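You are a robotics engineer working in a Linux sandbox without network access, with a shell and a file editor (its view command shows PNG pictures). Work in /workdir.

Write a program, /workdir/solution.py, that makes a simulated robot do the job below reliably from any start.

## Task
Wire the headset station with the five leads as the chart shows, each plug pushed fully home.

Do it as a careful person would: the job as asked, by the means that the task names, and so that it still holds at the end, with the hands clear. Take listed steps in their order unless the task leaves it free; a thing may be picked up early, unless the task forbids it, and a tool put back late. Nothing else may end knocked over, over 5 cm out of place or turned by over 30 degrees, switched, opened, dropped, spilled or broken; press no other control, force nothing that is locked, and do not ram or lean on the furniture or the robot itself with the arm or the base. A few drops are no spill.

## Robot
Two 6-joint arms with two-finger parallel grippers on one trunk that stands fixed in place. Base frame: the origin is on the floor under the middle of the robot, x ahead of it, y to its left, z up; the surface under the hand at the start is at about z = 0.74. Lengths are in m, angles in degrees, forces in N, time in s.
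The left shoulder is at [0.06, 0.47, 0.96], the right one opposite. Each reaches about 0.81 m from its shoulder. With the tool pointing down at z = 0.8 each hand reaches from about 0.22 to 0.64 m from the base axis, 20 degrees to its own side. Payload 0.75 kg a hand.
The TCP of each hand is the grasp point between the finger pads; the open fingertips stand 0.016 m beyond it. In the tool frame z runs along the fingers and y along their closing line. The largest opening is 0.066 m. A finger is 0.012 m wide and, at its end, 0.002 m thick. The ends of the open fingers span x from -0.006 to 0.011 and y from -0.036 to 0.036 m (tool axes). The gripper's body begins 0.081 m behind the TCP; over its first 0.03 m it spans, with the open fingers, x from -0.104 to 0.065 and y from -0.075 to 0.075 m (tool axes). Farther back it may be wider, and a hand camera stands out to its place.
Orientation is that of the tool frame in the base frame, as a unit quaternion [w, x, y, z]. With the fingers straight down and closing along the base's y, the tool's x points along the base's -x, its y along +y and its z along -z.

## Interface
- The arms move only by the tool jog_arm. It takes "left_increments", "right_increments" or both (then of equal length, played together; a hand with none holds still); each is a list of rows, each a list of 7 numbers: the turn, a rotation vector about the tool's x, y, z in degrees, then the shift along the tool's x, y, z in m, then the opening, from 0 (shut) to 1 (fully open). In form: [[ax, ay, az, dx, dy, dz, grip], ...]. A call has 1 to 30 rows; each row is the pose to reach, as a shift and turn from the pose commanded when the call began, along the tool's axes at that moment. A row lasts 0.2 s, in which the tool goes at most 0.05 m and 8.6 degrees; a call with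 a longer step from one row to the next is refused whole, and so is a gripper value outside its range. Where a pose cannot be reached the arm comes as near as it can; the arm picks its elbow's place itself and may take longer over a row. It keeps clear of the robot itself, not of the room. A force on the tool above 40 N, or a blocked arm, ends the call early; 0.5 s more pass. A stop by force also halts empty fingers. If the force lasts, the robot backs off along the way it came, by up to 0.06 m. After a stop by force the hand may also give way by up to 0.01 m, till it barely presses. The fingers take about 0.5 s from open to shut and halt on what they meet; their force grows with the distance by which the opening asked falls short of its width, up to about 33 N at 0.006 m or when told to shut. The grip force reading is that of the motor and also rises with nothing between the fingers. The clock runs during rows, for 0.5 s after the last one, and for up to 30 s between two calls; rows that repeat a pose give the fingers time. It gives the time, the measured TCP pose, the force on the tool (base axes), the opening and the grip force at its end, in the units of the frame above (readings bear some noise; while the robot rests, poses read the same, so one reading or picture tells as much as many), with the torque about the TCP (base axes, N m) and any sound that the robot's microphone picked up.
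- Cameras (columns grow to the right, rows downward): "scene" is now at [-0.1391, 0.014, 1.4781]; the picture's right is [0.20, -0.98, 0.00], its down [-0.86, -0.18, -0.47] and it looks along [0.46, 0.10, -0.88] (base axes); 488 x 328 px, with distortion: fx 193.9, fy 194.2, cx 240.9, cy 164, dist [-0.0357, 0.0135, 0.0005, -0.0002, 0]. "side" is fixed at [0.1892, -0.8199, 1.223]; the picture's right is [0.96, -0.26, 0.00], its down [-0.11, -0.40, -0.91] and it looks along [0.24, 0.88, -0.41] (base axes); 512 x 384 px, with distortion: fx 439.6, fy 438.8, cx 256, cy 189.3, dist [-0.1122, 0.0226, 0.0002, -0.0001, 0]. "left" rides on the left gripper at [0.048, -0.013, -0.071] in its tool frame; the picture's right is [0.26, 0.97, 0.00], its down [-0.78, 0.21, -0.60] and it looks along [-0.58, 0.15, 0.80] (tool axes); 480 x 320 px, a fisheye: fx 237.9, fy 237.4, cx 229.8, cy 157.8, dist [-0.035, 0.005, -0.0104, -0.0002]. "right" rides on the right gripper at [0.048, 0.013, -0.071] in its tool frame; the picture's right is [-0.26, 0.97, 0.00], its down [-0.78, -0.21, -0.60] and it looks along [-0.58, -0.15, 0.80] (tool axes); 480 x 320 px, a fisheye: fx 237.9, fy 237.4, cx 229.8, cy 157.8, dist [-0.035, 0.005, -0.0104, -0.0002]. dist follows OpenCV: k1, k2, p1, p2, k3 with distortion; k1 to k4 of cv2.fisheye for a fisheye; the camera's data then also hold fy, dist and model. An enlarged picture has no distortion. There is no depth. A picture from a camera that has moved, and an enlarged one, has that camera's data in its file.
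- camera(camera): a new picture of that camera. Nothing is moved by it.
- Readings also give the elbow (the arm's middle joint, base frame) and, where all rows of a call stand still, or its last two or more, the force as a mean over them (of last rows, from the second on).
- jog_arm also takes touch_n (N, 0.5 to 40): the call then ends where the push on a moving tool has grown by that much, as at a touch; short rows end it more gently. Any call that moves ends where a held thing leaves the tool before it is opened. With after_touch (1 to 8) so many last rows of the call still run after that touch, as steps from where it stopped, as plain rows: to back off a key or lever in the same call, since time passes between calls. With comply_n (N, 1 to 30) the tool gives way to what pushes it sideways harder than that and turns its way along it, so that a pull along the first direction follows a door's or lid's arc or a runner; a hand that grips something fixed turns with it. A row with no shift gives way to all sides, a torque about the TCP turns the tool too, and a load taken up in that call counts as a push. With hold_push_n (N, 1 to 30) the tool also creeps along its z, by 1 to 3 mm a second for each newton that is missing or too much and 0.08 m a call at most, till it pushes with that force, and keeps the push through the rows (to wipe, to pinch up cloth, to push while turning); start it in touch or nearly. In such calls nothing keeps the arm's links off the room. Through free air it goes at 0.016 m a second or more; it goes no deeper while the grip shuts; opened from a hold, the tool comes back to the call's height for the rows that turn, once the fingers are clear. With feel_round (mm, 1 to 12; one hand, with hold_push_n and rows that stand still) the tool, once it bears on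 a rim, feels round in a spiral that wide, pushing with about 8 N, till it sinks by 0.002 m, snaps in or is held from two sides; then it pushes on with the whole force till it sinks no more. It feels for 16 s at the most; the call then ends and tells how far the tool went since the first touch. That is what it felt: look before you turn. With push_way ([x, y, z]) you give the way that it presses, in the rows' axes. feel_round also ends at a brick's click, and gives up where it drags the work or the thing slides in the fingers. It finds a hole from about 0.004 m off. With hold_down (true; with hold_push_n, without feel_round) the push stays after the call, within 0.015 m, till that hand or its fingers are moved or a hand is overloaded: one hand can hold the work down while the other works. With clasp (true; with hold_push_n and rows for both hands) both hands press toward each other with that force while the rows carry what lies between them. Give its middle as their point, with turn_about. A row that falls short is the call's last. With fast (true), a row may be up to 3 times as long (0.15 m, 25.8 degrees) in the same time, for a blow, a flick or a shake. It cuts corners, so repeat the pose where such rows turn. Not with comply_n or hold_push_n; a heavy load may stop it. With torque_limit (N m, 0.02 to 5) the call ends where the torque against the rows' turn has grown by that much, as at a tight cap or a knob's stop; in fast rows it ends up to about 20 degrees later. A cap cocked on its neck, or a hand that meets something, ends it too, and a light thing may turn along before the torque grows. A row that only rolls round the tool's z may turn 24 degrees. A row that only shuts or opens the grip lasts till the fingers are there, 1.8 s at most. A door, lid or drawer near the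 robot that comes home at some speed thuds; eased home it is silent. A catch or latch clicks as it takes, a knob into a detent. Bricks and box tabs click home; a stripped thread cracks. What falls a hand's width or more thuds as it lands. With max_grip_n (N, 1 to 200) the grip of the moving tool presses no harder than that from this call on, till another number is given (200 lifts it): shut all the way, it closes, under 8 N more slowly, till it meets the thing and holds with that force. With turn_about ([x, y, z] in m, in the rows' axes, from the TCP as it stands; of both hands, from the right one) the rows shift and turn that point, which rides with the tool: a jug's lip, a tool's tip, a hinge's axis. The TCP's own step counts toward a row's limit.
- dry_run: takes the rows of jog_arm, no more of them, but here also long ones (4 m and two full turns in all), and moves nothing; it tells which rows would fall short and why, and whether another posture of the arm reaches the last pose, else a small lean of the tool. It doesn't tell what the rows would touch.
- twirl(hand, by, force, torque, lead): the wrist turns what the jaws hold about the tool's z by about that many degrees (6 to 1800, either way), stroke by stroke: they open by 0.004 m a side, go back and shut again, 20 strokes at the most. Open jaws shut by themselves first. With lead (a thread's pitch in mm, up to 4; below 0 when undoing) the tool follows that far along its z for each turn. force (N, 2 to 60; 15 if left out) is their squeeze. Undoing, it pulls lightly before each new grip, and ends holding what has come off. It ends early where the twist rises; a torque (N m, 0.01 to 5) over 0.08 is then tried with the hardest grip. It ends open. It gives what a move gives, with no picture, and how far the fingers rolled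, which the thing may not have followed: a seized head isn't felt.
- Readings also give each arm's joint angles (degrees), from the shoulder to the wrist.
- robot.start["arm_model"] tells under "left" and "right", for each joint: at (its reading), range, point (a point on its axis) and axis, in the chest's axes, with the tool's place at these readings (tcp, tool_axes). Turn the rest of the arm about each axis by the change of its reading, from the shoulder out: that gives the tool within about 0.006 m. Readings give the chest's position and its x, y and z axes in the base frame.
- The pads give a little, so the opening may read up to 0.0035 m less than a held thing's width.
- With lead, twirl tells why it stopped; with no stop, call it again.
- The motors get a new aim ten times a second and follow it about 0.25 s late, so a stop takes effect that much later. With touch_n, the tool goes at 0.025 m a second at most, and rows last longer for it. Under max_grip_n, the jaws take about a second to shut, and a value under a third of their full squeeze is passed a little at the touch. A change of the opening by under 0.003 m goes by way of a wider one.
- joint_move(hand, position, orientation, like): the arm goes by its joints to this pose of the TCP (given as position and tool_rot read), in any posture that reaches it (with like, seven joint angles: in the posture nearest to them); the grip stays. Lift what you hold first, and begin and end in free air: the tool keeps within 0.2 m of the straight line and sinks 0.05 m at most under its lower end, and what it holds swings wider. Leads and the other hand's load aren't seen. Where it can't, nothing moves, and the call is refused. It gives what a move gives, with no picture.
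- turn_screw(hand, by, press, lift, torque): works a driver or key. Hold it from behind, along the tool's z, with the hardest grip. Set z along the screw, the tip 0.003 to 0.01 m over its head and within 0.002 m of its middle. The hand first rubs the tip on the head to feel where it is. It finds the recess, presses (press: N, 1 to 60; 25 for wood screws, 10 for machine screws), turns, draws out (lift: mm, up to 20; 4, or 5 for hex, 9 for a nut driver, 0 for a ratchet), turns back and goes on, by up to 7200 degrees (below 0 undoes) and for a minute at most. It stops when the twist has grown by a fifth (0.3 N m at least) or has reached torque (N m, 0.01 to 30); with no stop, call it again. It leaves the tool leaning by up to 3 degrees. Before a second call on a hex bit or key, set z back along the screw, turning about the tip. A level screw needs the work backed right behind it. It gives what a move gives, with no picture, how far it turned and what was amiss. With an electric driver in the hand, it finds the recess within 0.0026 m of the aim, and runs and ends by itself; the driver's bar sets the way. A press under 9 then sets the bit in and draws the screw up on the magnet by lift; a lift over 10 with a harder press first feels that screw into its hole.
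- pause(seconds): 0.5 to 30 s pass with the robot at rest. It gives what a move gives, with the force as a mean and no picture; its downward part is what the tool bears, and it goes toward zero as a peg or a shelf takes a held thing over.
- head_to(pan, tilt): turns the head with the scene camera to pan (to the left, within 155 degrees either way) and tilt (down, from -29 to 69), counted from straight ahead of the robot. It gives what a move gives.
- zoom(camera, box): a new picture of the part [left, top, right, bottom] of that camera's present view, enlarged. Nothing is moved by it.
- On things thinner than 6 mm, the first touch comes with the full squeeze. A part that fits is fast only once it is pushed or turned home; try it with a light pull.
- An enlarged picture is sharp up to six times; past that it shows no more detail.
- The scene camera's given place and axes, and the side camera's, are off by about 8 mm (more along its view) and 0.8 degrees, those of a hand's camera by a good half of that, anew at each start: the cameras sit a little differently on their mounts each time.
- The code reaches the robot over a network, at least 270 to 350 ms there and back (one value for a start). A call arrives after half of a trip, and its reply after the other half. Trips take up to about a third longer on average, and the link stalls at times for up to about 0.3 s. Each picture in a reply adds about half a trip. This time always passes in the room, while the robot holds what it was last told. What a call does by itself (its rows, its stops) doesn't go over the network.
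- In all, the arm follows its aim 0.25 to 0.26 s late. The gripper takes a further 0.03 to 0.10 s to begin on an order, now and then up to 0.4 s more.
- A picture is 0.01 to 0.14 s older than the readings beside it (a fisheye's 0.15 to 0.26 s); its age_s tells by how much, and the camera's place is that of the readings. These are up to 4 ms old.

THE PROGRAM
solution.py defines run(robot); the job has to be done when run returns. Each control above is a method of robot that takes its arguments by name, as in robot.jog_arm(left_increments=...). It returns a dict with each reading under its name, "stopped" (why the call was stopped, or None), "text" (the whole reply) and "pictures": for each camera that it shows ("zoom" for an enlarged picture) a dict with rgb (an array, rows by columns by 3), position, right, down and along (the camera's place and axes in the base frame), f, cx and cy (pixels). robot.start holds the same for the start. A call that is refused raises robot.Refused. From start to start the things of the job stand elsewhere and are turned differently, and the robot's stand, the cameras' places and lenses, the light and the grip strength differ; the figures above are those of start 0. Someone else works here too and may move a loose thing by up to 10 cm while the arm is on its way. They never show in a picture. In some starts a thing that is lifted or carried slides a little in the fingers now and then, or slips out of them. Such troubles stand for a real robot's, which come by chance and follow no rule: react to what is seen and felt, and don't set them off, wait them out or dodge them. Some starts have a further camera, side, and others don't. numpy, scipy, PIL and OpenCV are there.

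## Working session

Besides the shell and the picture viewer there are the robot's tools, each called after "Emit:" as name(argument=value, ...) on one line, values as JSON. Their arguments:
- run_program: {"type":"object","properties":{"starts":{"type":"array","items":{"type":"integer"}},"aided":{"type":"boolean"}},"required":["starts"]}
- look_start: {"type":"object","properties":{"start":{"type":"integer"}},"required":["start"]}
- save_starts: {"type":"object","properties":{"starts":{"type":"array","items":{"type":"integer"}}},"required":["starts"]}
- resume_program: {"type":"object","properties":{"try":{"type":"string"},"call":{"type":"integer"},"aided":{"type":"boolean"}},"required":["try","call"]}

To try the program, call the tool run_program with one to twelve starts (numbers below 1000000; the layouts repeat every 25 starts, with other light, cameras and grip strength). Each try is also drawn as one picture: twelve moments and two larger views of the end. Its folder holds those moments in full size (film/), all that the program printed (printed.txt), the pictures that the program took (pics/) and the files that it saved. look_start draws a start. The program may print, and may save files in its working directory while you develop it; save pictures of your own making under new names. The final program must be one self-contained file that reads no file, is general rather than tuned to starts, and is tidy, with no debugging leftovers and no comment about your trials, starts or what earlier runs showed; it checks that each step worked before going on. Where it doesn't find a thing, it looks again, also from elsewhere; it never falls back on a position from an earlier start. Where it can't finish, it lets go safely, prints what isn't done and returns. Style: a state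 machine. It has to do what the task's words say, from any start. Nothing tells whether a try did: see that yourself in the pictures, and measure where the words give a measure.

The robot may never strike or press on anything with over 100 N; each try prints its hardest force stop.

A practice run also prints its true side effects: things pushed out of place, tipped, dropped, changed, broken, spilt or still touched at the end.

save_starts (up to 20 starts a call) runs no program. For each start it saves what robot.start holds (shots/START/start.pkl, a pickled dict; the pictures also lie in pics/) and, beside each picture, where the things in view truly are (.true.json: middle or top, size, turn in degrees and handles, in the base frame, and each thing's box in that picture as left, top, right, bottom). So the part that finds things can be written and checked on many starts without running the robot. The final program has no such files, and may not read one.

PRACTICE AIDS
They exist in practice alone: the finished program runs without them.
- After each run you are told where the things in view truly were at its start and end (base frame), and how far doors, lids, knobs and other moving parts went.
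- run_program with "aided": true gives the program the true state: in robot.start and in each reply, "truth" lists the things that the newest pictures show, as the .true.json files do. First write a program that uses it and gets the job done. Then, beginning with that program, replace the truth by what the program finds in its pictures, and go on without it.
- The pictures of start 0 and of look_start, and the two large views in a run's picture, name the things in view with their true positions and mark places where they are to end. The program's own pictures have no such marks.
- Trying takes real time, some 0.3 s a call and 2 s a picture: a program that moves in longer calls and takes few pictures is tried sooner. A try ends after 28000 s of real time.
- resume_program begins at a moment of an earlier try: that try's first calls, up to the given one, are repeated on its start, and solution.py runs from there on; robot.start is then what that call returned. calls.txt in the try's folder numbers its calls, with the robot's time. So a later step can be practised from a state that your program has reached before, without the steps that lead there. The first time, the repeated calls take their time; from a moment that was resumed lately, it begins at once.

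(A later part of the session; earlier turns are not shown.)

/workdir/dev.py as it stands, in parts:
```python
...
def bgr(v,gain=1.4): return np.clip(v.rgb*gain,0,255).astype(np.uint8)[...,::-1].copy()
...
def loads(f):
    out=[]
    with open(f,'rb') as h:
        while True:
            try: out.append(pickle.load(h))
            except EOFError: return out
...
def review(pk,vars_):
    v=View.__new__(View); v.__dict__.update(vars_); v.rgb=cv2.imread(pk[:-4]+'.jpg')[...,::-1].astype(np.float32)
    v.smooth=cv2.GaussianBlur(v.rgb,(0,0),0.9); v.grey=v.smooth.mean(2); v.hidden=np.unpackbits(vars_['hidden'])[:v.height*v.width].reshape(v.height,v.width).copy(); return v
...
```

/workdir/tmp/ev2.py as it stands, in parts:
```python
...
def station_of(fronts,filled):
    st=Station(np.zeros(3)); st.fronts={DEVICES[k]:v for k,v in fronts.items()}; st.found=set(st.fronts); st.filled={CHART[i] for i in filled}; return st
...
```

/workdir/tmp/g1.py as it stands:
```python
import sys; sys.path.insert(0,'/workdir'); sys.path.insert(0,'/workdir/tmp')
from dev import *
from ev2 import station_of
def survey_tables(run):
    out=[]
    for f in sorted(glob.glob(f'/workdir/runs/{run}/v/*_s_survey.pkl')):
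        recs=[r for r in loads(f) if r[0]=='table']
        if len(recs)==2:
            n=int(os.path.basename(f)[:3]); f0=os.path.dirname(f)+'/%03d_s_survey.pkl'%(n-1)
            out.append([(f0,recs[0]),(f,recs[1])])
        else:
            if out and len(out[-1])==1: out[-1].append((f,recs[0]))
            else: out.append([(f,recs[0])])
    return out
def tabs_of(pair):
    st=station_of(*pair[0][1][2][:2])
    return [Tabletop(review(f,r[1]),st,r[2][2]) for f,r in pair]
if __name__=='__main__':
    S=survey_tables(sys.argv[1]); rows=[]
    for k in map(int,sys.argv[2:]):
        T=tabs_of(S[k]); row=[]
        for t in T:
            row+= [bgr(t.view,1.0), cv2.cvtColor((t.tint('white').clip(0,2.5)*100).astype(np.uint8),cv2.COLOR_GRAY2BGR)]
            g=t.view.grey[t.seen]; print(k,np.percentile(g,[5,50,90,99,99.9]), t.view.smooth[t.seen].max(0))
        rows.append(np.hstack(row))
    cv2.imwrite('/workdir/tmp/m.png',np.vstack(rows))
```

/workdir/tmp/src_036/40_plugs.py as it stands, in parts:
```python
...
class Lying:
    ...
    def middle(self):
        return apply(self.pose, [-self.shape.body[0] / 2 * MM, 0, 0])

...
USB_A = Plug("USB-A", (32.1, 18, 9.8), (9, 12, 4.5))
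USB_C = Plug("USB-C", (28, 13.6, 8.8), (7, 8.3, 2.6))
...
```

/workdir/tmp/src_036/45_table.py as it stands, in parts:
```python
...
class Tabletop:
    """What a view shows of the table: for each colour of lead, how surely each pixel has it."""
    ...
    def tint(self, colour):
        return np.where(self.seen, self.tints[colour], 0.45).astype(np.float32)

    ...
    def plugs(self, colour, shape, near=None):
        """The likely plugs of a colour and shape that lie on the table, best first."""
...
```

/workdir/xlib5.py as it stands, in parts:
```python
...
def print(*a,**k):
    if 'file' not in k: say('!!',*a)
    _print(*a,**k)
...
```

```bash
cd /workdir && export OMP_NUM_THREADS=1 OPENBLAS_NUM_THREADS=1; grep -n "lying [0-9]* \(OK\|NO\) USB-[AC]" runs/036_start111/out.txt | grep white | cut -c1-200; time python3 tmp/ev4.py 036_start111 g111 _ | grep -i white; ls runs/036_start111/v | grep -E "search|tug" | head -40
```

```text
360:     lying 83 OK USB-C 0.81 [ 355.7 -154.1  740.     0.     0.    57.6] true white plug d[ 4.7  6.3 -4. ] yaw -0 tilt 90 | USB-C:0.94>0.81
363:     lying 84 OK USB-C 0.76 [ 353.4 -154.4  742.5    0.     0.    57.8] true white plug d[ 2.4  6.  -1.5] yaw -0 tilt 90 | USB-C:0.98>0.76
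379:     lying 87 OK USB-A 0.82 [ 425.  -301.7  743.7    0.     0.   -51.2] true white plug d[ 5.9 -3.2 -1.3] yaw -0 tilt 90 | USB-A:0.97>0.82
382:     lying 88 OK USB-A 0.70 [ 425.2 -300.4  744.2    0.     0.   -50.7] true white plug d[ 6.  -2.  -0.8] yaw 0 tilt 90 | USB-A:0.82>0.70
486:     lying 121 OK USB-A 0.94 [371.2  42.3 742.    0.    0.   73.3] true white plug d[ 2.6  8.9 -3. ] yaw -1 tilt 90 | USB-A:0.98>0.94
489:     lying 122 OK USB-A 0.80 [370.7  41.4 743.5   0.    0.   73.3] true white plug d[ 2.1  8.  -1.5] yaw -1 tilt 90 | USB-A:0.94>0.80
532:     lying 134 OK USB-C 0.90 [ 384.7 -135.3  738.1   -0.    -0.  -126.9] true white plug d[-5.3  0.7 -7.9] yaw 1 tilt 82 | USB-C:0.74>0.90
535:     lying 135 OK USB-C 0.82 [ 385.9 -136.1  743.6   -0.    -0.  -128.1] true white plug d[-3.8 -0.3 -2.4] yaw -0 tilt 82 | USB-C:0.90>0.82
797:     lying 210 OK USB-C 0.92 [315.4 -75.9 740.1   0.    0.  -86. ] true white plug d[ 5.4 -1.9 -3.9] yaw -1 tilt 90 | USB-C:0.97>0.92
800:     lying 211 OK USB-C 0.87 [314.6 -73.4 744.9   0.    0.  -86.1] true white plug d[4.6 0.6 0.9] yaw -1 tilt 90 | USB-C:0.97>0.87
036_start111/v/083_r_sight_plug white OK USB-C 0.81 [ 5.  6. -4.] -0 1.4s
036_start111/v/084_r_grasp white OK USB-C 0.78 [ 2.  6. -1.] -0 0.6s
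036_start111/v/087_r_sight_plug white OK USB-A 0.81 [ 6. -3. -1.] -0 1.5s
036_start111/v/088_r_grasp white OK USB-A 0.69 [ 6. -2. -1.] 0 2.5s
036_start111/v/121_l_sight_plug white OK USB-A 0.93 [ 3.  9. -3.] -1 4.1s
036_start111/v/122_l_grasp white OK USB-A 0.80 [ 2.  8. -1.] -0 0.7s
036_start111/v/134_r_sight_plug white OK USB-C 0.90 [-5.  1. -8.] 1 0.6s
036_start111/v/135_r_grasp white OK USB-C 0.82 [-4. -0. -2.] -0 0.7s
036_start111/v/210_l_sight_plug white OK USB-C 0.92 [ 5. -1. -3.] -1 0.4s
036_start111/v/211_l_grasp white OK USB-C 0.87 [5. 1. 1.] -1 0.4s
113_l_search.jpg
113_l_search.pkl
114_l_search.jpg
114_l_search.pkl
115_l_search.jpg
115_l_search.pkl
116_r_search.jpg
116_r_search.pkl
117_r_search.jpg
117_r_search.pkl
118_r_search.jpg
118_r_search.pkl
119_r_search.jpg
119_r_search.pkl
127_l_search.jpg
127_l_search.pkl
128_l_search.jpg
128_l_search.pkl
129_l_search.jpg
129_l_search.pkl
130_r_search.jpg
130_r_search.pkl
131_r_search.jpg
131_r_search.pkl
132_r_search.jpg
132_r_search.pkl
133_r_search.jpg
133_r_search.pkl
149_l_search.jpg
149_l_search.pkl
150_l_search.jpg
150_l_search.pkl
151_l_search.jpg
151_l_search.pkl
152_r_search.jpg
152_r_search.pkl
153_r_search.jpg
153_r_search.pkl
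154_r_search.jpg
154_r_search.pkl
real	0m26.498s
user	0m48.632s
sys	0m2.486s
```

```bash
cd /workdir && export OMP_NUM_THREADS=1 OPENBLAS_NUM_THREADS=1; cat > tmp/g3.py <<'EOF'
import sys; sys.path.insert(0,'/workdir/tmp')
from g1 import *
run=sys.argv[1]; A=[];B=[]
for n in sys.argv[2:]:
    f=glob.glob(f'/workdir/runs/{run}/v/{n}_*.pkl')[0]; r=[r for r in loads(f) if r[0]=='table'][0]
    t=Tabletop(review(f,r[1]),station_of(*r[2][:2]),r[2][2])
    A.append(cv2.resize(bgr(t.view,1.0),(320,320))); B.append(cv2.resize(cv2.cvtColor((t.tint('white').clip(0,2.5)*100).astype(np.uint8),cv2.COLOR_GRAY2BGR),(320,320)))
    print(n,np.percentile(t.view.grey[t.seen],[50,90]),[(l.shape.name,(l.middle[:2]*1000).round(),round(l.score,2)) for s in (USB_C,USB_A) for l in t.plugs('white',s)[:2]])
cv2.imwrite('/workdir/tmp/m.png',np.vstack([np.hstack(A),np.hstack(B)]))
EOF
python3 tmp/g3.py 036_start111 115 116 117 118 130 131; grep -n "loose white" runs/036_start111/out.txt | cut -c1-160 | tail -32
```

```text
115 [161.51 182.71] [('USB-C', array([369.,  17.]), 0.96), ('USB-A', array([368.,  15.]), 0.82)]
116 [152.01 178.99] [('USB-C', array([373.,  20.]), 0.94), ('USB-C', array([324.,  10.]), 0.89), ('USB-A', array([373.,  18.]), 0.86), ('USB-A', array([320.,  10.]), 0.33)]
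117 [122.34 157.6 ] [('USB-C', array([374.,  19.]), 0.97), ('USB-C', array([326.,   7.]), 0.54), ('USB-A', array([374.,  15.]), 0.94), ('USB-A', array([322.,   5.]), 0.43)]
118 [141.   166.82] []
130 [153.65 175.46] [('USB-C', array([532.,  66.]), 0.37)]
131 [153.86 183.81] [('USB-C', array([ 406., -128.]), 0.43)]
12:     loose white USB-C(521 -423 12 0.30)
18:     loose white USB-C(521 -423 12 0.30)
40:     loose white 
62:     loose white 
95:     loose white 
126:     loose white USB-C(416 -11 24 0.36)
157:     loose white USB-C(430 -211 60 0.43)
195:     loose white USB-C(422 -258 42 0.67)
215:     loose white USB-C*(341 -166 60 0.32) USB-A*(414 -256 48 0.45)
245:     loose white USB-C*(341 -168 60 0.32) USB-A*(414 -256 48 0.45)
277:     loose white USB-C*(340 -168 60 0.34) USB-A(418 -258 42 0.47)
297:     loose white USB-C*(341 -168 60 0.36) USB-A(418 -258 42 0.47)
327:     loose white USB-C*(341 -167 60 0.36) USB-A(418 -258 42 0.49)
356:     loose white USB-C*(341 -168 60 0.38) USB-A(419 -257 42 0.49)
375:     loose white USB-C(411 -283 -54 0.50)
474:     loose white 
480:     loose white USB-C(324 10 78 0.89) USB-A(374 15 72 0.94)
512:     loose white 
521:     loose white 
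527:     loose white USB-C(408 -127 -132 0.46)
576:     loose white 
583:     loose white 
608:     loose white 
646:     loose white USB-C*(309 -72 -90 0.31)
664:     loose white USB-C*(309 -72 -90 0.31)
685:     loose white USB-C*(309 -72 -90 0.31)
714:     loose white USB-C*(309 -72 -90 0.31)
742:     loose white 
759:     loose white 
787:     loose white 
792:     loose white USB-C(317 -59 -84 0.96)
```

View /workdir/tmp/m.png

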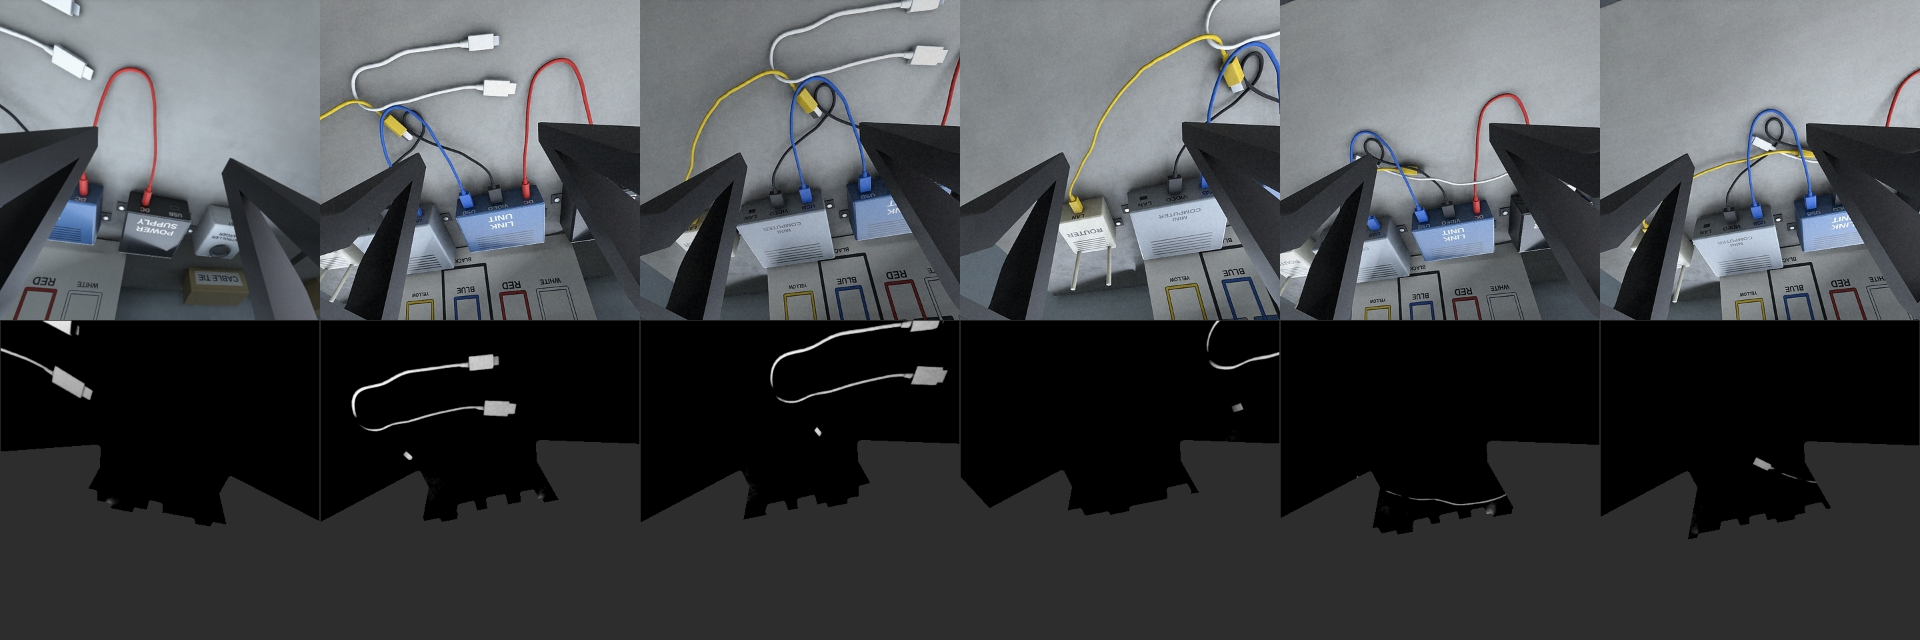

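```bash
cd /workdir; cat src/00_head.py src/10_geometry.py src/15_kinematics.py; cut -c1-130 src/25_glyphs.py; cat src/30_faces.py
```

```text
"""Wires the headset station: five leads, ten plugs, each pushed home till it snaps.

The head finds the row of devices and the loose plugs. The hand cameras measure sockets and plugs by fitting
models of their edges to the pictures. The class Wiring, at the end, is the state machine that does the job.
"""

import contextlib
import functools
import itertools
import math
import re
from collections import Counter
from dataclasses import dataclass, replace

import cv2
import numpy as np
from scipy import sparse
from scipy.spatial.transform import Rotation

MM = 0.001


# ---------------------------------------------------------------------------------------------
# Poses: 4 x 4 matrices, lengths in metres
# ---------------------------------------------------------------------------------------------

def pose(position=(0, 0, 0), rotation=np.eye(3)):
    """One pose, or an array of them."""
    matrix = np.zeros(np.broadcast_shapes(np.shape(position)[:-1], np.shape(rotation)[:-2]) + (4, 4))
    matrix[..., :3, :3], matrix[..., :3, 3], matrix[..., 3, 3] = rotation, position, 1
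    return matrix


def turn(axes, *degrees):
    """A rotation about the named axes, each turned along with those before it; or an array of them."""
    matrix = np.eye(3)
    for axis, angle in zip(axes, map(np.radians, degrees)):
        still, a, b = {"x": (0, 1, 2), "y": (1, 2, 0), "z": (2, 0, 1)}[axis]
        single = np.zeros(np.shape(angle) + (3, 3))
        single[..., still, still] = 1
        single[..., a, a] = single[..., b, b] = np.cos(angle)
        single[..., a, b], single[..., b, a] = -np.sin(angle), np.sin(angle)
        matrix = matrix @ single
    return matrix


def ahead(millimetres):
    return pose([millimetres * MM, 0, 0])


def up(millimetres):
    return pose([0, 0, millimetres * MM])


def inverse(matrix):
    return pose(-matrix[:3, :3].T @ matrix[:3, 3], matrix[:3, :3].T)


def apply(matrix, points):
    if matrix.ndim == 3:
        return points @ matrix[:, :3, :3].transpose(0, 2, 1) + matrix[:, None, :3, 3]
    return np.asarray(points, float) @ matrix[:3, :3].T + matrix[:3, 3]


def step_of(matrix):
    """A pose as six numbers: its shift, then its rotation vector in radians."""
    return np.concatenate([matrix[:3, 3], Rotation.from_matrix(matrix[:3, :3]).as_rotvec()])


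def pose_of(step):
    return pose(step[:3], Rotation.from_rotvec(step[3:]).as_matrix())


def unit(vectors):
    vectors = np.asarray(vectors, float)
    return vectors / np.maximum(np.linalg.norm(vectors, axis=-1, keepdims=True), 1e-12)


def heading(matrix):
    """The direction of a pose's x axis seen from above, in degrees."""
    return math.degrees(math.atan2(matrix[1, 0], matrix[0, 0]))


def levelled(matrix):
    return pose(matrix[:3, 3], turn("z", heading(matrix)))


def distance(one, other):
    return float(np.linalg.norm(one[:3, 3] - other[:3, 3]))


def box(xs, ys, zs):
    return np.array(list(itertools.product(xs, ys, zs)), float)


def spread(millimetres, degrees):
    """Standard deviations of a pose step, from shifts in mm and turns in degrees."""
    return np.concatenate([np.broadcast_to(millimetres, 3) * MM, np.radians(np.broadcast_to(degrees, 3))])


# ---------------------------------------------------------------------------------------------
# The arms' kinematics. Joints, in degrees: base, shoulder, elbow, forearm roll, wrist, wrist roll
# ---------------------------------------------------------------------------------------------

SIDE = {"left": 1, "right": -1}
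UPPER_ARM, FOREARM, HAND_LENGTH = np.array([0.06, 0.0, 0.30]), 0.30, 0.1995
LOWEST, HIGHEST = np.array([-120, -60, 25, -150, 9, -170]), np.array([120, 69.5, 165, 150, 122, 170])
EASY_ROOM = np.array([20, 16, 20, 80, 24, 30])
TOOL_AXES = np.array([[0, 0, 1], [0, 1, 0], [-1, 0, 0]], float)


def shoulder(side):
    return np.array([0.06, 0.47 * SIDE[side], 0.96])


def forward(side, joints):
    sign = SIDE[side]
    upper = pose(shoulder(side), turn("zy", -sign * joints[0], joints[1]))
    lower = upper @ pose(UPPER_ARM, turn("y", joints[2] - 90))
    wrist = lower @ pose([FOREARM, 0, 0], turn("xyx", -sign * joints[3], joints[4], -sign * joints[5]))
    return wrist @ pose([HAND_LENGTH, 0, 0], TOOL_AXES)


def backward(side, tool):
    """The joints for a tool pose, or an array of them, with the elbow up and the wrist bent down."""
    def slope(rise, length):
        return np.degrees(np.arctan2(rise, length))

    def corner(a, b, opposite):
        return np.degrees(np.arccos(np.clip((a * a + b * b - opposite ** 2) / (2 * a * b), -1, 1)))

    x, y, z = np.moveaxis(tool[..., :3, 3] - HAND_LENGTH * tool[..., :3, 2] - shoulder(side), -1, 0)
    upper, span, offset = np.linalg.norm(UPPER_ARM), np.sqrt(x * x + y * y + z * z), slope(*UPPER_ARM[::2])
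    base = slope(y, x)
    lift = slope(np.hypot(x, y), z) - corner(upper, span, FOREARM) - offset
    elbow = 180 - corner(upper, FOREARM, span) + offset
    rest = turn("yz", 90 - lift - elbow, -base) @ tool[..., :3, :3] @ TOOL_AXES.T
    bend = np.degrees(np.arccos(np.clip(rest[..., 0, 0], -1, 1)))
    roll, spin = slope(rest[..., 1, 0], -rest[..., 2, 0]), slope(rest[..., 0, 1], rest[..., 0, 2])
    return np.stack([-SIDE[side] * base, lift, elbow, -SIDE[side] * roll, bend, -SIDE[side] * spin], axis=-1)


def strain(side, tool):
    """0 for an easy posture; it grows near a joint's limit or a straight wrist, and is infinite beyond."""
    joints = backward(side, tool)
    room = np.minimum(joints - LOWEST, HIGHEST - joints)
    return np.where(room > 0, np.clip(1 - room / EASY_ROOM, 0, 1) ** 2, np.inf).sum(axis=-1)


def jacobian(side, joints):
    """How the TCP shifts (m) and turns (rad) in the base frame, per degree of each joint."""
    here, columns = forward(side, joints), []
    for change in np.eye(6) * 0.01:
        there = forward(side, joints + change)
        columns.append(step_of(pose(there[:3, 3] - here[:3, 3], there[:3, :3] @ here[:3, :3].T)) / 0.01)
    return np.array(columns).T


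def line(start, end, shift=0.03, degrees=6.0):
    """Poses from start, left out, to end, in steps no longer than those given."""
    whole = step_of(inverse(start) @ end)
    count = math.ceil(max(np.linalg.norm(whole[:3]) / shift, math.degrees(np.linalg.norm(whole[3:])) / degrees, 1))
    return [start @ pose_of(whole * k / count) for k in range(1, count + 1)]


def sweep(side, start, end, shift):
    """Like a line, but the tool turns as the joints take it: the wrist neither straightens nor wraps."""
    first, last = backward(side, start), backward(side, end)
    count = math.ceil(max(distance(start, end) / shift, np.abs(last - first).max() / 7.5, 1))
    return [pose(start[:3, 3] + share * (end - start)[:3, 3], forward(side, first + share * (last - first))[:3, :3])
            for share in np.arange(1, count + 1) / count]


def aim(position, yaw=0.0, tilt=0.0):
    """A tool pose: fingers down, leaning ahead by tilt, closing across the direction yaw."""
    return pose(position, turn("zy", yaw, -tilt) @ np.diag([-1.0, 1.0, -1.0]))


# The capitals of the socket labels: their advance and outlines, in hundredths of their height.
GLYPHS = {
    "A": (105, "101,0 80,0 72,26 33,26 25,0 4,0 40,100 65,100 | 52,85 38,41 67,41"),
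    "B": (105, "91,9 79,3 68,0 10,0 10,100 64,100 78,96 87,90 92,81 91,67 85,58 74,53 88,48 97,38 98,22 | 71,67 "
               "71,77 65,83 31,84 31,60 61,60 66,62 | 76,36 72,41 66,43 31,44 31,16 60,16 70,18 77,25"),
    "C": (105, "68,0 45,-1 31,4 19,12 9,29 6,50 9,72 19,88 34,98 56,101 78,98 92,88 100,74 81,69 78,75 70,82 63,84 "
               "52,85 38,80 30,68 27,55 28,39 33,27 41,19 53,15 65,16 76,22 83,34 101,27 89,10 81,4"),
    "D": (105, "85,87 95,72 99,51 96,33 88,16 76,6 60,1 10,0 10,100 58,99 73,95 | 62,81 49,84 31,84 31,16 58,17 "
               "66,21 73,31 77,43 77,62 71,73"),
    "E": (97, "10,0 10,100 88,100 88,84 31,84 31,59 84,59 84,43 31,43 31,16 91,16 91,0"),
    "I": (40, "10,0 10,100 31,100 31,0"),
    "L": (89, "84,0 10,0 10,100 31,100 31,16 84,16"),
    "N": (105, "95,0 71,0 27,77 28,0 10,0 10,100 34,100 78,22 77,100 95,100"),
    "O": (113, "107,50 103,29 93,13 77,2 56,-1 35,2 19,12 9,29 6,50 9,72 19,88 35,98 56,101 78,98 94,88 104,72 | "
               "81,71 71,81 60,85 44,83 35,76 29,65 27,46 30,33 37,22 47,16 60,15 69,17 78,24 83,32 85,46 85,62"),
    "P": (97, "82,92 90,82 92,72 91,59 85,48 77,40 66,36 31,35 31,0 10,0 10,100 63,99 74,97 | 68,78 64,82 57,84 "
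              "31,84 31,51 55,51 65,55 71,64"),
    "S": (97, "83,8 67,1 39,-1 21,4 9,14 4,26 24,29 31,19 46,14 62,16 68,19 71,24 70,32 64,38 27,48 14,58 10,66 "
              "9,77 11,85 19,94 32,100 53,101 71,98 83,90 89,76 68,74 62,83 48,87 34,84 30,80 29,75 31,69 36,65 "
              "72,55 86,46 90,37 91,25 89,16"),
    "T": (89, "87,100 87,84 55,84 55,0 34,0 34,84 2,84 2,100"),
    "U": (105, "23,6 13,17 9,29 9,100 30,100 30,31 33,25 38,18 52,15 66,19 72,25 74,32 75,100 96,100 96,34 89,15 "
               "78,4 61,-1 37,0"),
    "V": (97, "59,0 38,0 1,100 23,100 49,17 74,100 96,100"),
}


# ---------------------------------------------------------------------------------------------
# The devices. A device's frame lies in the middle of its front, level with its sockets:
# x points into the device, y to the left, z up.
# ---------------------------------------------------------------------------------------------

TABLE = 0.74
SOCKET_HEIGHT = 0.028


@dataclass(frozen=True)
class Port:
    """A socket and the label over it, in mm."""
    label: str
    y: float
    hole: tuple           # width and height; a round one has its diameter alone
    text: tuple           # the label's shift to the left, its base line, and its letters' scales


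@dataclass(frozen=True)
class Device:
    name: str
    size: tuple           # depth, width, height in mm
    ink: int              # 1: light print on a dark case; -1: dark print
    ports: tuple

    def port(self, label):
        return next(port for port in self.ports if port.label == label)


DEVICES = {device.name: device for device in (
    Device("charger", (80, 81, 51), -1, (Port("INPUT", 0, (9.44, 3.45), (0.05, 11.26, 7.58, 7.05)),)),
    Device("power supply", (96, 105, 53), 1, (Port("USB", 25.9, (13.08, 5.46), (0.24, 11.3, 7.55, 7.51)),
                                              Port("DC", -25.9, (6.27,), (0.24, 11.3, 7.63, 7.53)))),
    Device("link unit", (84, 146, 51), 1, (Port("DC", 49.8, (6.27,), (0.27, 11.24, 7.57, 7.23)),
                                           Port("VIDEO", 0, (14.99, 5.46), (0.13, 11.24, 7.57, 7.23)),
                                           Port("USB", -49.8, (13.08, 5.46), (0.04, 11.24, 7.57, 7.23)))),
    Device("mini computer", (120, 156, 57), -1, (Port("USB", 51.8, (13.12, 5.56), (0.23, 11.29, 7.54, 7.5)),
                                                 Port("VIDEO", 0, (15.04, 5.56), (0.06, 11.29, 7.54, 7.5)),
                                                 Port("LAN", -51.8, (12.89, 8.81), (0.14, 11.11, 7.78, 7.71)))),
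    Device("router", (76, 86, 51), -1, (Port("LAN", 0, (12.79, 8.86), (0.12, 11.11, 7.64, 7.23)),)),
)}


def lettering(text):
    """A label's outlines, centred and of height 1, each running anticlockwise round its ink."""
    outlines, pen = [], 0
    for letter in text:
        advance, shapes = GLYPHS[letter]
        for index, shape in enumerate(shapes.split("|")):
            corners = np.array([point.split(",") for point in shape.split()], np.float32)
            anticlockwise = cv2.contourArea(corners, oriented=True) > 0
            outlines.append((corners if anticlockwise == (index == 0) else corners[::-1]) + [pen, 0])
        pen += advance
    return [(corners - [pen / 2, 0]) / 100 for corners in outlines]


@functools.cache
def face_shapes(device):
    """What is drawn on a front: polygons (to the right and up, in mm), each with 1 if light or -1 if dark."""
    shapes = []
    for port in device.ports:
        shift, base, *scales = port.text
        shapes += [(corners * scales + [-port.y - shift, base], device.ink) for corners in lettering(port.label)]
        if len(port.hole) == 2:
            hole = np.array([[-1, -1], [1, -1], [1, 1], [-1, 1]]) * np.array(port.hole) / 2
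        else:
            hole = ring(port.hole[0] / 2, 24)
        shapes.append((hole + [-port.y, 0], -1))
    return shapes


def ring(radius, count):
    angles = np.arange(count) * 2 * np.pi / count
    return radius * np.stack([np.cos(angles), np.sin(angles)], axis=1)


def on_face(points):
    """Points of a front's drawing in its device's frame."""
    return np.stack([0 * points[..., 0], -points[..., 0], points[..., 1]], axis=-1) * MM


@functools.cache
def face_edges(device):
    return Edges.join([Edges.around(on_face(corners), 0.5 * MM, lambda _, along: np.cross([-1, 0, 0], along), sign)
                       for corners, sign in face_shapes(device)])


def band(image, fine):
    return cv2.GaussianBlur(image, (0, 0), fine) - cv2.GaussianBlur(image, (0, 0), 2.7 * fine)


@functools.lru_cache(maxsize=400)
def face_pattern(device, port, density, roll):
    """The drawing round a port as a picture with so many pixels a mm; also the port's place in it."""
    half, above, below = (round(density * length) + 12 for length in (74, 22, 8))
    pattern = np.zeros((above + below, 2 * half), np.float32)
    for sign in (1, -1):
        outlines = [((corners + [port.y, 0]) @ turn("z", roll)[:2, :2].T * [density, -density] + [half, above]) * 16
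                    for corners, shade in face_shapes(device) if shade == sign and abs(corners[0, 0] + port.y) < 74]
        layer = np.zeros(pattern.shape, np.uint8)
        cv2.fillPoly(layer, [np.round(corners).astype(np.int32) for corners in outlines], 255, cv2.LINE_AA, 4)
        pattern += layer / 255 * sign
    return band(pattern, 1.3), (half, above)


def search_face(view, device, port, expected, slack, sizes, rolls):
    """The likeliest poses of a front whose port appears within slack of where it is expected."""
    density = 2.0
    at_port = expected @ pose([0, port.y * MM, 0])
    reach = round(slack / MM * density)
    half, above, below = (round(density * max(sizes) * length) + 13 + reach for length in (74, 22, 8))
    grid = np.stack(np.meshgrid(np.arange(-half, half), np.arange(above, -below, -1)), axis=-1) / density
    pixels = view.project(apply(at_port, on_face(grid)))
    seen = view.visible(pixels).astype(np.float32)
    shrink = view.f / at_port[2, 3] * MM / density
    detail = band(sample(cv2.GaussianBlur(view.grey, (0, 0), 0.4 * shrink), pixels), 1.3)
    detail *= cv2.erode(seen, np.ones((5, 5))) / np.sqrt(cv2.GaussianBlur(detail ** 2 * seen, (0, 0), 7) + 2)
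    found = []
    for size, roll in itertools.product(sizes, rolls):
        pattern, (u, v) = face_pattern(device, port, round(density * size, 3), roll)
        window = np.s_[above - v - reach:above - v + reach + pattern.shape[0],
                       half - u - reach:half - u + reach + pattern.shape[1]]
        score = cv2.matchTemplate(detail[window], pattern, cv2.TM_CCORR)
        score /= size * np.sqrt(cv2.matchTemplate(seen[window], pattern ** 2, cv2.TM_CCORR).clip(0) + 4)
        _, best, _, (right, down) = cv2.minMaxLoc(score)
        place = apply(at_port, on_face(np.array([right - reach, reach - down]) / density)) / size
        found.append((best, pose(place, at_port[:3, :3] @ turn("x", -roll)) @ pose([0, -port.y * MM, 0])))
    return [placed for _, placed in sorted(found, key=lambda item: -item[0])[:3]]


def fit_round_port(view, device, port, starts, expected, sigma):
    """The best fit of a front's drawing from several starts; its doubt is that at the port."""
    at_port, whole = pose([0, port.y * MM, 0]), face_edges(device)
    edges = Edges(whole.points - at_port[:3, 3], whole.along, whole.across, whole.sign, whole.weight)
    reaches = np.array([1.5, 1.2, 1.0, 0.8, 0.6, 0.5, 0.4]) * MM
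    fits = [fit_edges(view, view.grey, lambda _: edges, start @ at_port, expected @ at_port, sigma, reaches)
            for start in starts]
    fit = max(fits, key=lambda fit: fit.count * fit.share)
    return replace(fit, pose=fit.pose @ inverse(at_port))


def fit_face(view, device, port, expected, sure):
    """The pose of a device's front in a view, or None. Sure: it was measured before."""
    if sure:
        starts = search_face(view, device, port, expected, 14 * MM, (0.92, 0.96, 1.0, 1.04, 1.08), (0,))
    else:
        starts = search_face(view, device, port, expected, 40 * MM, np.exp(np.arange(-6, 7) * 0.045), (-6, -2, 2, 6))
    fit = fit_round_port(view, device, port, starts, expected, spread(8, 2.5) if sure else spread(25, 5))
    return fit if fit.share > 0.55 and fit.count >= 100 else None


def fit_port(view, device, port, expected):
    """The place of a socket in a view that shows only a strip of the front; or None."""
    for slack in (4, 12):
        starts = [expected, *search_face(view, device, port, expected, slack * MM, (1.0,), (0,))]
        fit = fit_round_port(view, device, port, starts, expected, spread(0.4 * slack, 0.5))
        if fit.share > 0.65 and fit.count >= 45:
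            return apply(fit.pose, [0, port.y * MM, 0])
    return None


def hole_shows(view, device, port, front):
    """Whether a socket's hole is in plain sight, with no plug in it."""
    edges = face_edges(device)
    edges = edges.only(np.linalg.norm(edges.points - [0, port.y * MM, 0], axis=1) < 9 * MM)
    _, _, offset, contrast = seek_edges(view, view.grey, front, edges, 4)
    return np.mean((np.abs(offset) < 1.5) & (contrast > FAINT)) > 0.5


def port_marks(port):
    """The part of a front, from a socket's middle, that its hole, its rim and its label take."""
    half_width, half_height = port.hole[0] / 2 + 2, port.hole[-1] / 2 + 2
    return np.vstack([box([0], (-half_width, half_width), [-half_height]), box([0], (-17, 17), (10, 20))]) * MM
```

```bash
cd /workdir && cat src/35_hand.py src/40_plugs.py src/42_station.py src/50_arm.py
```

```text
# ---------------------------------------------------------------------------------------------
# The fingers as their camera sees them: convex solids in the tool frame, in mm, shut
# ---------------------------------------------------------------------------------------------

FULL_OPENING = 0.066
FINGER = np.array([[4.9, -0.2, 16], [-4.9, -0.2, 16], [4.9, 1.2, 16], [-4.9, 1.2, 16],
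                   [16.1, 5.7, -40], [-25.1, 5.5, -40], [16.7, 26, -40], [-25.1, 26, -40]])
KNUCKLE = np.array([[x, y, z] for y in (8.2, 29) for x, z in
                    ((15.5, -37), (21, -43), (24.5, -47), (26.3, -50.5), (26, -54), (21, -59), (-31, -59), (-25, -40))])
KNUCKLE_BASE = np.array(list(itertools.product((-31, 20), (9, 40), (-57, -70))))


def fingers(width, parts=(FINGER, KNUCKLE, KNUCKLE_BASE)):
    return [(part * MM + [0, width / 2, 0]) * [1, side, 1] for part in parts for side in (-1, 1)]


def fit_mount(view, told, width):
    """Where a hand's camera truly sits in the tool frame, from its view of the open fingers; or None."""
    shade = 60 * np.log(view.grey + 10)

    def model(placed):
        hidden = view.covered([apply(placed, part) for part in fingers(width, (KNUCKLE, KNUCKLE_BASE))], 12)
        return Edges.join([outline(view, placed, finger, hidden, 1) for finger in fingers(width, (FINGER,))])

    def agreement(placed):
        edges = model(placed)
        _, _, offset, contrast = seek_edges(view, shade, placed, edges, 8)
        return np.sum(np.minimum(contrast, 8) * np.exp(-(offset / 6) ** 2)) / (len(offset) + 30)

    expected, shifts = inverse(told), np.arange(-5, 6) * 2.2 * MM
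    reaches = np.array([3, 2.5, 2, 1.5, 1, 0.7, 0.5]) * MM
    fits = []
    for depth in np.arange(-3, 4) * 4 * MM:
        start = max((pose([x, y, depth]) @ expected for x in shifts for y in shifts), key=agreement)
        fits.append(fit_edges(view, shade, model, start, expected, spread(8, 0.5), reaches))
    fit = max(fits, key=lambda fit: fit.count * fit.share ** 2)
    return inverse(fit.pose) if fit.share > 0.8 and fit.count > 120 else None


# ---------------------------------------------------------------------------------------------
# The plugs. A plug's frame lies in the middle of its body's front: x along the tip, y to the left
# ---------------------------------------------------------------------------------------------

BOOT = (9.0, 4.0, 2.8)    # the sleeve behind a plug: its length and its two radii, in mm


@dataclass(frozen=True)
class Plug:
    name: str
    body: tuple           # length, width, height in mm
    tip: tuple
    round: bool = False
    tipped: bool = False

    def shapes(self):
        """Itself and, unless it is round, what it is when it lies on its side."""
        on_side = [(length, height, width) for length, width, height in (self.body, self.tip)]
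        return [self] if self.round else [self, Plug(self.name, *on_side, tipped=True)]


@dataclass
class Lying:
    """A loose plug: its shape as it lies, its pose in the base frame, and how well it was made out."""
    shape: Plug
    pose: np.ndarray
    score: float

    @property
    def middle(self):
        return apply(self.pose, [-self.shape.body[0] / 2 * MM, 0, 0])

    def apart(self, other):
        return float(np.linalg.norm((self.middle - other.middle)[:2]))

    def overlaps(self, other):
        along, across, _ = apply(inverse(self.pose), other.middle) / MM
        length, width = self.shape.body[0], (self.shape.body[1] + other.shape.body[1]) / 2
        return abs(along + length / 2) < 0.8 * length and abs(across) < 0.75 * width


USB_A = Plug("USB-A", (32.1, 18, 9.8), (9, 12, 4.5))
USB_C = Plug("USB-C", (28, 13.6, 8.8), (7, 8.3, 2.6))
HDMI = Plug("HDMI", (32.4, 21, 11.2), (8.6, 14, 4.5))
RJ45 = Plug("RJ45", (27.9, 14.4, 12.8), (12.6, 11.7, 8))
BARREL = Plug("barrel", (30, 11.8, 11.8), (9, 5.5, 5.5), True)
STRETCH = Plug("stretch of a lead", (20, 4.4, 4.4), (2, 4, 4), True)


def lathed(profile):
    return np.vstack([np.insert(ring(radius, 24), 0, x, axis=1) for x, radius in profile]) * MM


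@functools.cache
def plug_solids(plug):
    """A plug's body, tip and boot as convex solids."""
    length, width, _ = plug.body
    boot = lathed([(-length, BOOT[1]), (-length - BOOT[0], BOOT[2])])
    if plug.round:
        body = lathed([(x, width / 2 - inset) for depth, inset in ((0, 1.1), (0.33, 0.33), (1.1, 0))
                       for x in (-depth, depth - length)])
        tip = lathed([(0, plug.tip[1] / 2), (plug.tip[0] - 1.5, plug.tip[1] / 2), (plug.tip[0], plug.tip[1] / 2 - 1)])
        return body, tip, boot
    radius, corners = 1.7, np.array(list(itertools.product((-1, 1), repeat=3)))
    octant = unit([point for point in itertools.product((0, 0.4, 1), repeat=3) if max(point) == 1])
    body = np.vstack([corner * (np.array(plug.body) / 2 - radius + radius * octant) for corner in corners])
    tip = np.array([[x, y * (plug.tip[1] / 2 - inset), z * (plug.tip[2] / 2 - inset)] for _, y, z in corners[:4]
                    for x, inset in ((0, 0), (plug.tip[0] - 1.8, 0), (plug.tip[0], 0.9))])
    return (body - [length / 2, 0, 0]) * MM, tip * MM, boot


@functools.cache
def plug_with_lead(plug):
    """The same, and the room in which the first stretch of its lead may lie."""
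    end = -plug.body[0] - BOOT[0]
    return *plug_solids(plug), lathed([(end + 1, 3.2), (end - 8, 4), (end - 22, 5.5)])


def plug_edges(view, plug, placed):
    body, tip, boot, lead = plug_with_lead(plug)
    behind_boot = view.covered([apply(placed, boot)], 3)
    on_body = view.covered([apply(placed, body)], 3)
    return Edges.join([outline(view, placed, body, view.hidden | behind_boot, 0),
                       outline(view, placed, tip, view.hidden | on_body, 0, 0.3),
                       outline(view, placed, boot, view.hidden | on_body | view.covered([apply(placed, lead)]), 0)])


def fit_plug(view, plug, start, expected, sigma, reach=3):
    """A plug's pose in a view, from a start within about reach mm of it."""
    middle = ahead(-plug.body[0] / 2)

    def model(placed):
        edges = plug_edges(view, plug, placed @ inverse(middle))
        edges.points = edges.points - middle[:3, 3]
        return edges

    reaches = np.array([reach, reach, 0.7 * reach, 1.5, 1.2, 0.9, 0.7, 0.5]) * MM
    fit = fit_edges(view, view.smooth, model, start @ middle, expected @ middle, sigma, reaches)
    return replace(fit, pose=fit.pose @ inverse(middle))


def best_fit(fits):
    return max(fits, key=lambda fit: fit.count * fit.share ** 2)


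def squared(held):
    """A plug's pose in the tool frame once the pads have centred it and turned it square."""
    along = unit(held[:3, 0] * [1, 0, 1])
    return pose(held[:3, 3] * [1, 0, 1], np.stack([along, [0, 1, 0], np.cross(along, [0, 1, 0])], axis=1))


def fit_held(view, plug, tool, held):
    """The pose in a view of a plug between the fingers, where it may have slid or swivelled; or None."""
    expected, sigma = tool @ squared(held), spread([3, 0.6, 2], [1, 6, 1])
    fit = fit_plug(view, plug, tool @ held, expected, sigma, 2)
    if fit.share < 0.85:
        middle = ahead(-plug.body[0] / 2)
        starts = [expected @ middle @ pose([x * MM, 0, z * MM], turn("y", pitch)) @ inverse(middle)
                  for x, z in ((0, 0), (4, 0), (-4, 0), (0, -3)) for pitch in (-12, 0, 12)]
        fit = best_fit([fit] + [fit_plug(view, plug, start, expected, 1.5 * sigma) for start in starts])
    return fit if fit.share > 0.6 and fit.count > 40 else None


def seated_gap(view, plug, home):
    """By how many mm a plug in a socket falls short of the front; None if no plug can be made out there."""
    starts = [home @ pose([-gap * MM, 0, 0], turn("z", yaw))
              for gap in np.arange(0, plug.tip[0], 3) for yaw in (-7, 0, 7)]
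    fit = best_fit(fit_plug(view, plug, start, start, spread([5, 1, 0.7], [2, 3, 3]), 2) for start in starts)
    made_out = fit.share > 0.6 and fit.count > 40 and fit.contrast > FAINT
    return -(inverse(home) @ fit.pose)[0, 3] / MM if made_out else None


# ---------------------------------------------------------------------------------------------
# The station: the chart, and what is known of the devices and sockets
# ---------------------------------------------------------------------------------------------

@dataclass(frozen=True)
class Socket:
    colour: str
    device: Device
    port: Port
    plug: Plug

    def __str__(self):
        return f"{self.colour} lead, {self.device.name} {self.port.label}"


COLOURS = ("white", "yellow", "black", "red", "blue")
CHART = tuple(Socket(colour, DEVICES[name], DEVICES[name].port(label), plug) for colour, name, label, plug in (
    ("white", "charger", "INPUT", USB_C), ("white", "power supply", "USB", USB_A),
    ("red", "power supply", "DC", BARREL), ("red", "link unit", "DC", BARREL),
    ("black", "link unit", "VIDEO", HDMI), ("black", "mini computer", "VIDEO", HDMI),
    ("blue", "link unit", "USB", USB_A), ("blue", "mini computer", "USB", USB_A),
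    ("yellow", "mini computer", "LAN", RJ45), ("yellow", "router", "LAN", RJ45)))

DEVICE_GAP = 0.045        # between neighbours in the row, roughly
ANTENNAS = np.array([[0.06, -0.04, 0.0], [0.1, 0.04, 0.1]])
PLATFORM = np.array([[-0.3, -0.7, 0.0], [0.175, 0.7, 0.85]])


def partner(socket):
    return next(other for other in CHART if other.colour == socket.colour and other != socket)


def case(device):
    """The lowest and the highest corner of a device's case, in its frame."""
    depth, width, height = np.array(device.size) * MM
    return np.array([[0, -width / 2, -SOCKET_HEIGHT], [depth, width / 2, height - SOCKET_HEIGHT]])


def envelope(plug):
    """The same for a plug's body and boot."""
    length, width, height = np.array(plug.body) * MM
    return np.array([[-length - BOOT[0] * MM, -width / 2, -height / 2], [0, width / 2, height / 2]])


class Station:
    def __init__(self, link_middle):
        """Begins with a guess at the row of devices, from the middle of the link unit."""
        link = DEVICES["link unit"]
        widths = np.array([device.size[1] * MM + DEVICE_GAP for device in DEVICES.values()])
        places = dict(zip(DEVICES.values(), widths / 2 - np.cumsum(widths)))
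        self.fronts = {device: pose(link_middle + [-link.size[0] / 2 * MM, y - places[link], 0])
                       for device, y in places.items()}
        self.found = set()        # devices whose front a hand camera has measured
        self.filled = set()       # sockets with a plug in them

    def shift(self, device, step):
        """Corrects a front by a measured step, and along with it those that are still guessed."""
        for other in set(self.fronts) - self.found | {device}:
            self.fronts[other] = pose(step) @ self.fronts[other]
        self.found.add(device)

    def straighten(self):
        """Turns every front square to the row that the measured ones make."""
        places = np.array([self.fronts[device][:3, 3] for device in self.found])
        x, y, _ = (places - places.mean(axis=0)).T
        facing = turn("z", -math.degrees(math.atan2(x @ y, y @ y + 0.1)))
        self.fronts = {device: pose(front[:3, 3], facing) for device, front in self.fronts.items()}

    def home(self, socket):
        """The pose of a plug that is fully home in a socket."""
        return self.fronts[socket.device] @ pose([0, socket.port.y * MM, 0])

    def boxes(self, apart_from=None):
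        """What stands on the table: the frame and the two corners of each thing's box."""
        return ([(front, case(device)) for device, front in self.fronts.items()]
                + [(self.home(socket), envelope(socket.plug)) for socket in self.filled - {apart_from}])

    def solids(self):
        margin = np.array([[-1, -3, -1], [1, 3, 3]]) * MM
        return [apply(frame, box(*(corners + margin).T)) for frame, corners in self.boxes()]

    def clearance(self, points, apart_from=None):
        """How near the points come to a device, a seated plug or the robot's platform."""
        nearest, others = math.inf, [(self.fronts[DEVICES["router"]], ANTENNAS), (pose(), PLATFORM)]
        for frame, (low, high) in self.boxes(apart_from) + others:
            local = apply(inverse(frame), points)
            nearest = min(nearest, np.maximum(low - local, local - high).max(axis=1).min())
        return nearest

    def gap(self, places):
        """How far each place on the table lies from the nearest device."""
        gaps = []
        for device, front in self.fronts.items():
            local, (low, high) = apply(inverse(front), places)[..., :2], case(device)[:, :2]
            gaps.append(np.linalg.norm(np.maximum(np.maximum(low - local, local - high), 0), axis=-1))
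        return np.min(gaps, axis=0)

    def faces(self, places):
        """Which places lie on the part of the table before the devices."""
        x, y, _ = np.array([front[:3, 3] for front in self.fronts.values()])[::-1].T
        return (places[..., 0] < np.interp(places[..., 1], y, x) + 0.008) & (np.abs(places[..., 1] - y.mean()) < 0.52)

    def lane(self):
        """The x up to which a plug can be carried along the row."""
        return min(front[0, 3] for front in self.fronts.values()) - 0.055


# ---------------------------------------------------------------------------------------------
# Moving an arm whose joints are soft and stick
# ---------------------------------------------------------------------------------------------

ROW_SHIFT, ROW_TURN = 0.048, 8.3
LAG_DOUBT = np.array([0.07, 0.3, 0.16, 0.08, 0.12, 0.1])      # degrees
STIFFNESS = np.array([165, 250, 400, 42, 170, 10])            # N m per radian
BEYOND = np.array([20, 0.3, 15, 20, 3.5, 4.5])                # how far past its planned range a joint is commanded


def usual_lag(side, joints):
    """By how many degrees each joint trails its command: while its angle falls, and while it rises."""
    reach = np.linalg.norm((apply(forward(side, joints), [0, 0, -HAND_LENGTH]) - shoulder(side))[:2])
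    return np.array([[-0.15, -5.2 * reach, -0.7, -0.18, -0.42, -0.28],
                     [0.15, 0.55 - 1.75 * reach, 0.15, 0.18, 0.15, 0.28]])


class Arm:
    """One arm. It learns how its joints trail their commands, and commands them ahead by that much."""

    def __init__(self, robot, side):
        self.robot, self.side = robot, side
        self.slant = np.eye(3)                # how the tool is truly turned against its reading
        self.extra_lag = np.zeros((2, 6))
        self.lag_doubt = np.diag(np.tile(LAG_DOUBT, 2) ** 2)
        self.heard = []                       # the snaps and pops of latches, in their order
        self.read(robot.start)
        self.lose_command()
        self.opening = min(self.width, FULL_OPENING)

    @property
    def pose(self):
        return pose(self.reading[:3, 3], self.slant @ self.reading[:3, :3])

    def read(self, reply):
        joints = np.delete(np.array(reply[self.side + "_joint angles"], float), 2)
        slope = jacobian(self.side, joints)[:3]
        gain = slope.T @ np.linalg.inv(slope @ slope.T + np.eye(3) * (0.1 * MM / 0.05) ** 2)
        self.joints = joints + gain @ (reply[self.side + "_position"] - forward(self.side, joints)[:3, 3])
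        self.reading = forward(self.side, self.joints)
        self.width = reply[self.side + "_width"]
        for told in reply["text"].splitlines():
            self.heard += re.findall("snap|pop", told) if "heard" in told else []

    def lose_command(self):
        """After a stop the arm stays where it is, on a command that is known only roughly."""
        self.command, self.adrift = forward(self.side, self.joints + self.lag(self.joints, 0)), True

    def swing_to(self, goal):
        """Goes by the joints through free air. After it the command is known exactly."""
        x, y, z, w = Rotation.from_matrix(goal[:3, :3]).as_quat().tolist()
        reply = self.robot.joint_move(hand=self.side, position=goal[:3, 3].tolist(), orientation=[w, x, y, z],
                                      like=np.insert(backward(self.side, goal), 2, 0).tolist())
        self.read(reply)
        self.command, self.adrift = goal, False
        if reply["stopped"]:
            self.lose_command()

    def settle(self):
        """In free air, makes a command that was lost known again."""
        if self.adrift:
            with contextlib.suppress(self.robot.Refused):
                self.swing_to(up(3) @ self.command)

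    def play(self, poses):
        """Commands these poses as they are, one a row. False if the arm was stopped or fell short."""
        rows = [row for leg in itertools.pairwise([self.command] + poses) for row in line(*leg, ROW_SHIFT, ROW_TURN)]
        for first in range(0, len(rows), 30):
            part = rows[first:first + 30]
            steps = [step_of(inverse(self.command) @ goal) for goal in part]
            grip = float(self.opening / FULL_OPENING)
            increments = [[*np.degrees(step[3:]).tolist(), *step[:3].tolist(), grip] for step in steps]
            reply = self.robot.jog_arm(**{self.side + "_increments": increments})
            self.read(reply)
            self.command = part[-1]
            if reply["stopped"] or "out of reach" in reply["text"]:
                self.lose_command()
                return False
        return True

    def lag(self, joints, ways):
        """The lag of joints that fall (-1), rest (0) or rise (1)."""
        falling, rising = usual_lag(self.side, joints) + self.extra_lag
        return (falling + rising + ways * (rising - falling)) / 2

    def follow(self, path, free=True, bend=0.0):
        """Takes the tool itself through these poses. Free: it is to touch nothing. Bend: added to the joints' aims."""
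        joints = [backward(self.side, pose(goal[:3, 3], self.slant.T @ goal[:3, :3])) for goal in path]
        joints = np.unwrap([self.joints] + joints, period=360, axis=0)
        steps = np.diff(joints, axis=0)
        ways = np.sign(steps) * (np.abs(steps) * len(path) > 0.03)
        aims = [there + self.lag(there, way) for there, way in zip(joints, [ways[0], *ways])]
        aims += [aims[-1]] * 2 + [joints[-1] + self.lag(joints[-1], 0)]
        aims = np.clip(np.array(aims) + bend, LOWEST - BEYOND, HIGHEST + BEYOND)
        done = self.play([forward(self.side, angles) for angles in aims])
        travel = min(np.abs(steps[:, :3]).sum(axis=0).max() / 20, 1.0)
        self.lag_doubt += np.diag(np.tile(LAG_DOUBT, 2) * (0.12 + 0.5 * travel)) ** 2
        if done and free and not self.adrift:
            self.learn(joints[-1] - self.joints, ways[-1] * (ways[-1] * steps[-5:].sum(axis=0) > 0.06))
        return done

    def learn(self, short, ways):
        seen = np.hstack([np.diag(ways < 0), np.diag(ways > 0)]).astype(float)
        blur = np.linalg.pinv(jacobian(self.side, self.joints)) * spread(0.25, 0.05)
        noise = blur @ blur.T + np.diag(np.where(ways == 0, 2.0, 0.03) ** 2)
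        gain = self.lag_doubt @ seen.T @ np.linalg.inv(seen @ self.lag_doubt @ seen.T + noise)
        self.extra_lag += np.clip((gain @ short).reshape(2, 6), -2.5 * LAG_DOUBT, 2.5 * LAG_DOUBT)
        self.extra_lag = np.clip(self.extra_lag, -4 * LAG_DOUBT, 4 * LAG_DOUBT)
        self.lag_doubt -= gain @ seen @ self.lag_doubt

    def move(self, goal, shift=0.02, free=True):
        return self.follow(line(self.pose, goal, shift), free)

    def press(self, goal, frame, newtons):
        """Takes the tool toward the goal, with the joints bent so that it pushes along a frame's x axis alone."""
        force = newtons * frame[:3, 0]
        load = np.concatenate([force, np.cross((frame - self.pose)[:3, 3], force)])
        torques = np.degrees(jacobian(self.side, self.joints)).T @ load
        return self.follow(line(self.pose, goal, 0.002), False, np.degrees(torques / STIFFNESS))

    def travel(self, goal, height, shift=0.035):
        """Goes up to a height, across, and down to the goal. True if it came near."""
        def raised(tool):
            return pose([0, 0, max(height - tool[2, 3], 0)]) @ tool

        for _ in range(3):
            if self.adrift:
                self.move(raised(self.pose))
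                self.settle()
            top, over = raised(self.pose), raised(goal)
            path = line(self.pose, top) + [top] if distance(self.pose, top) > 4 * MM else []
            path += sweep(self.side, top, over, shift)
            path += [over] + line(over, goal, 0.015) if distance(over, goal) > 4 * MM else []
            self.follow(path)
            if distance(self.pose, goal) < 12 * MM:
                return True
        return False

    def grip(self, opening, rows=3):
        self.opening = min(max(opening, 0.0), FULL_OPENING)
        return self.play([self.command] * rows)
```

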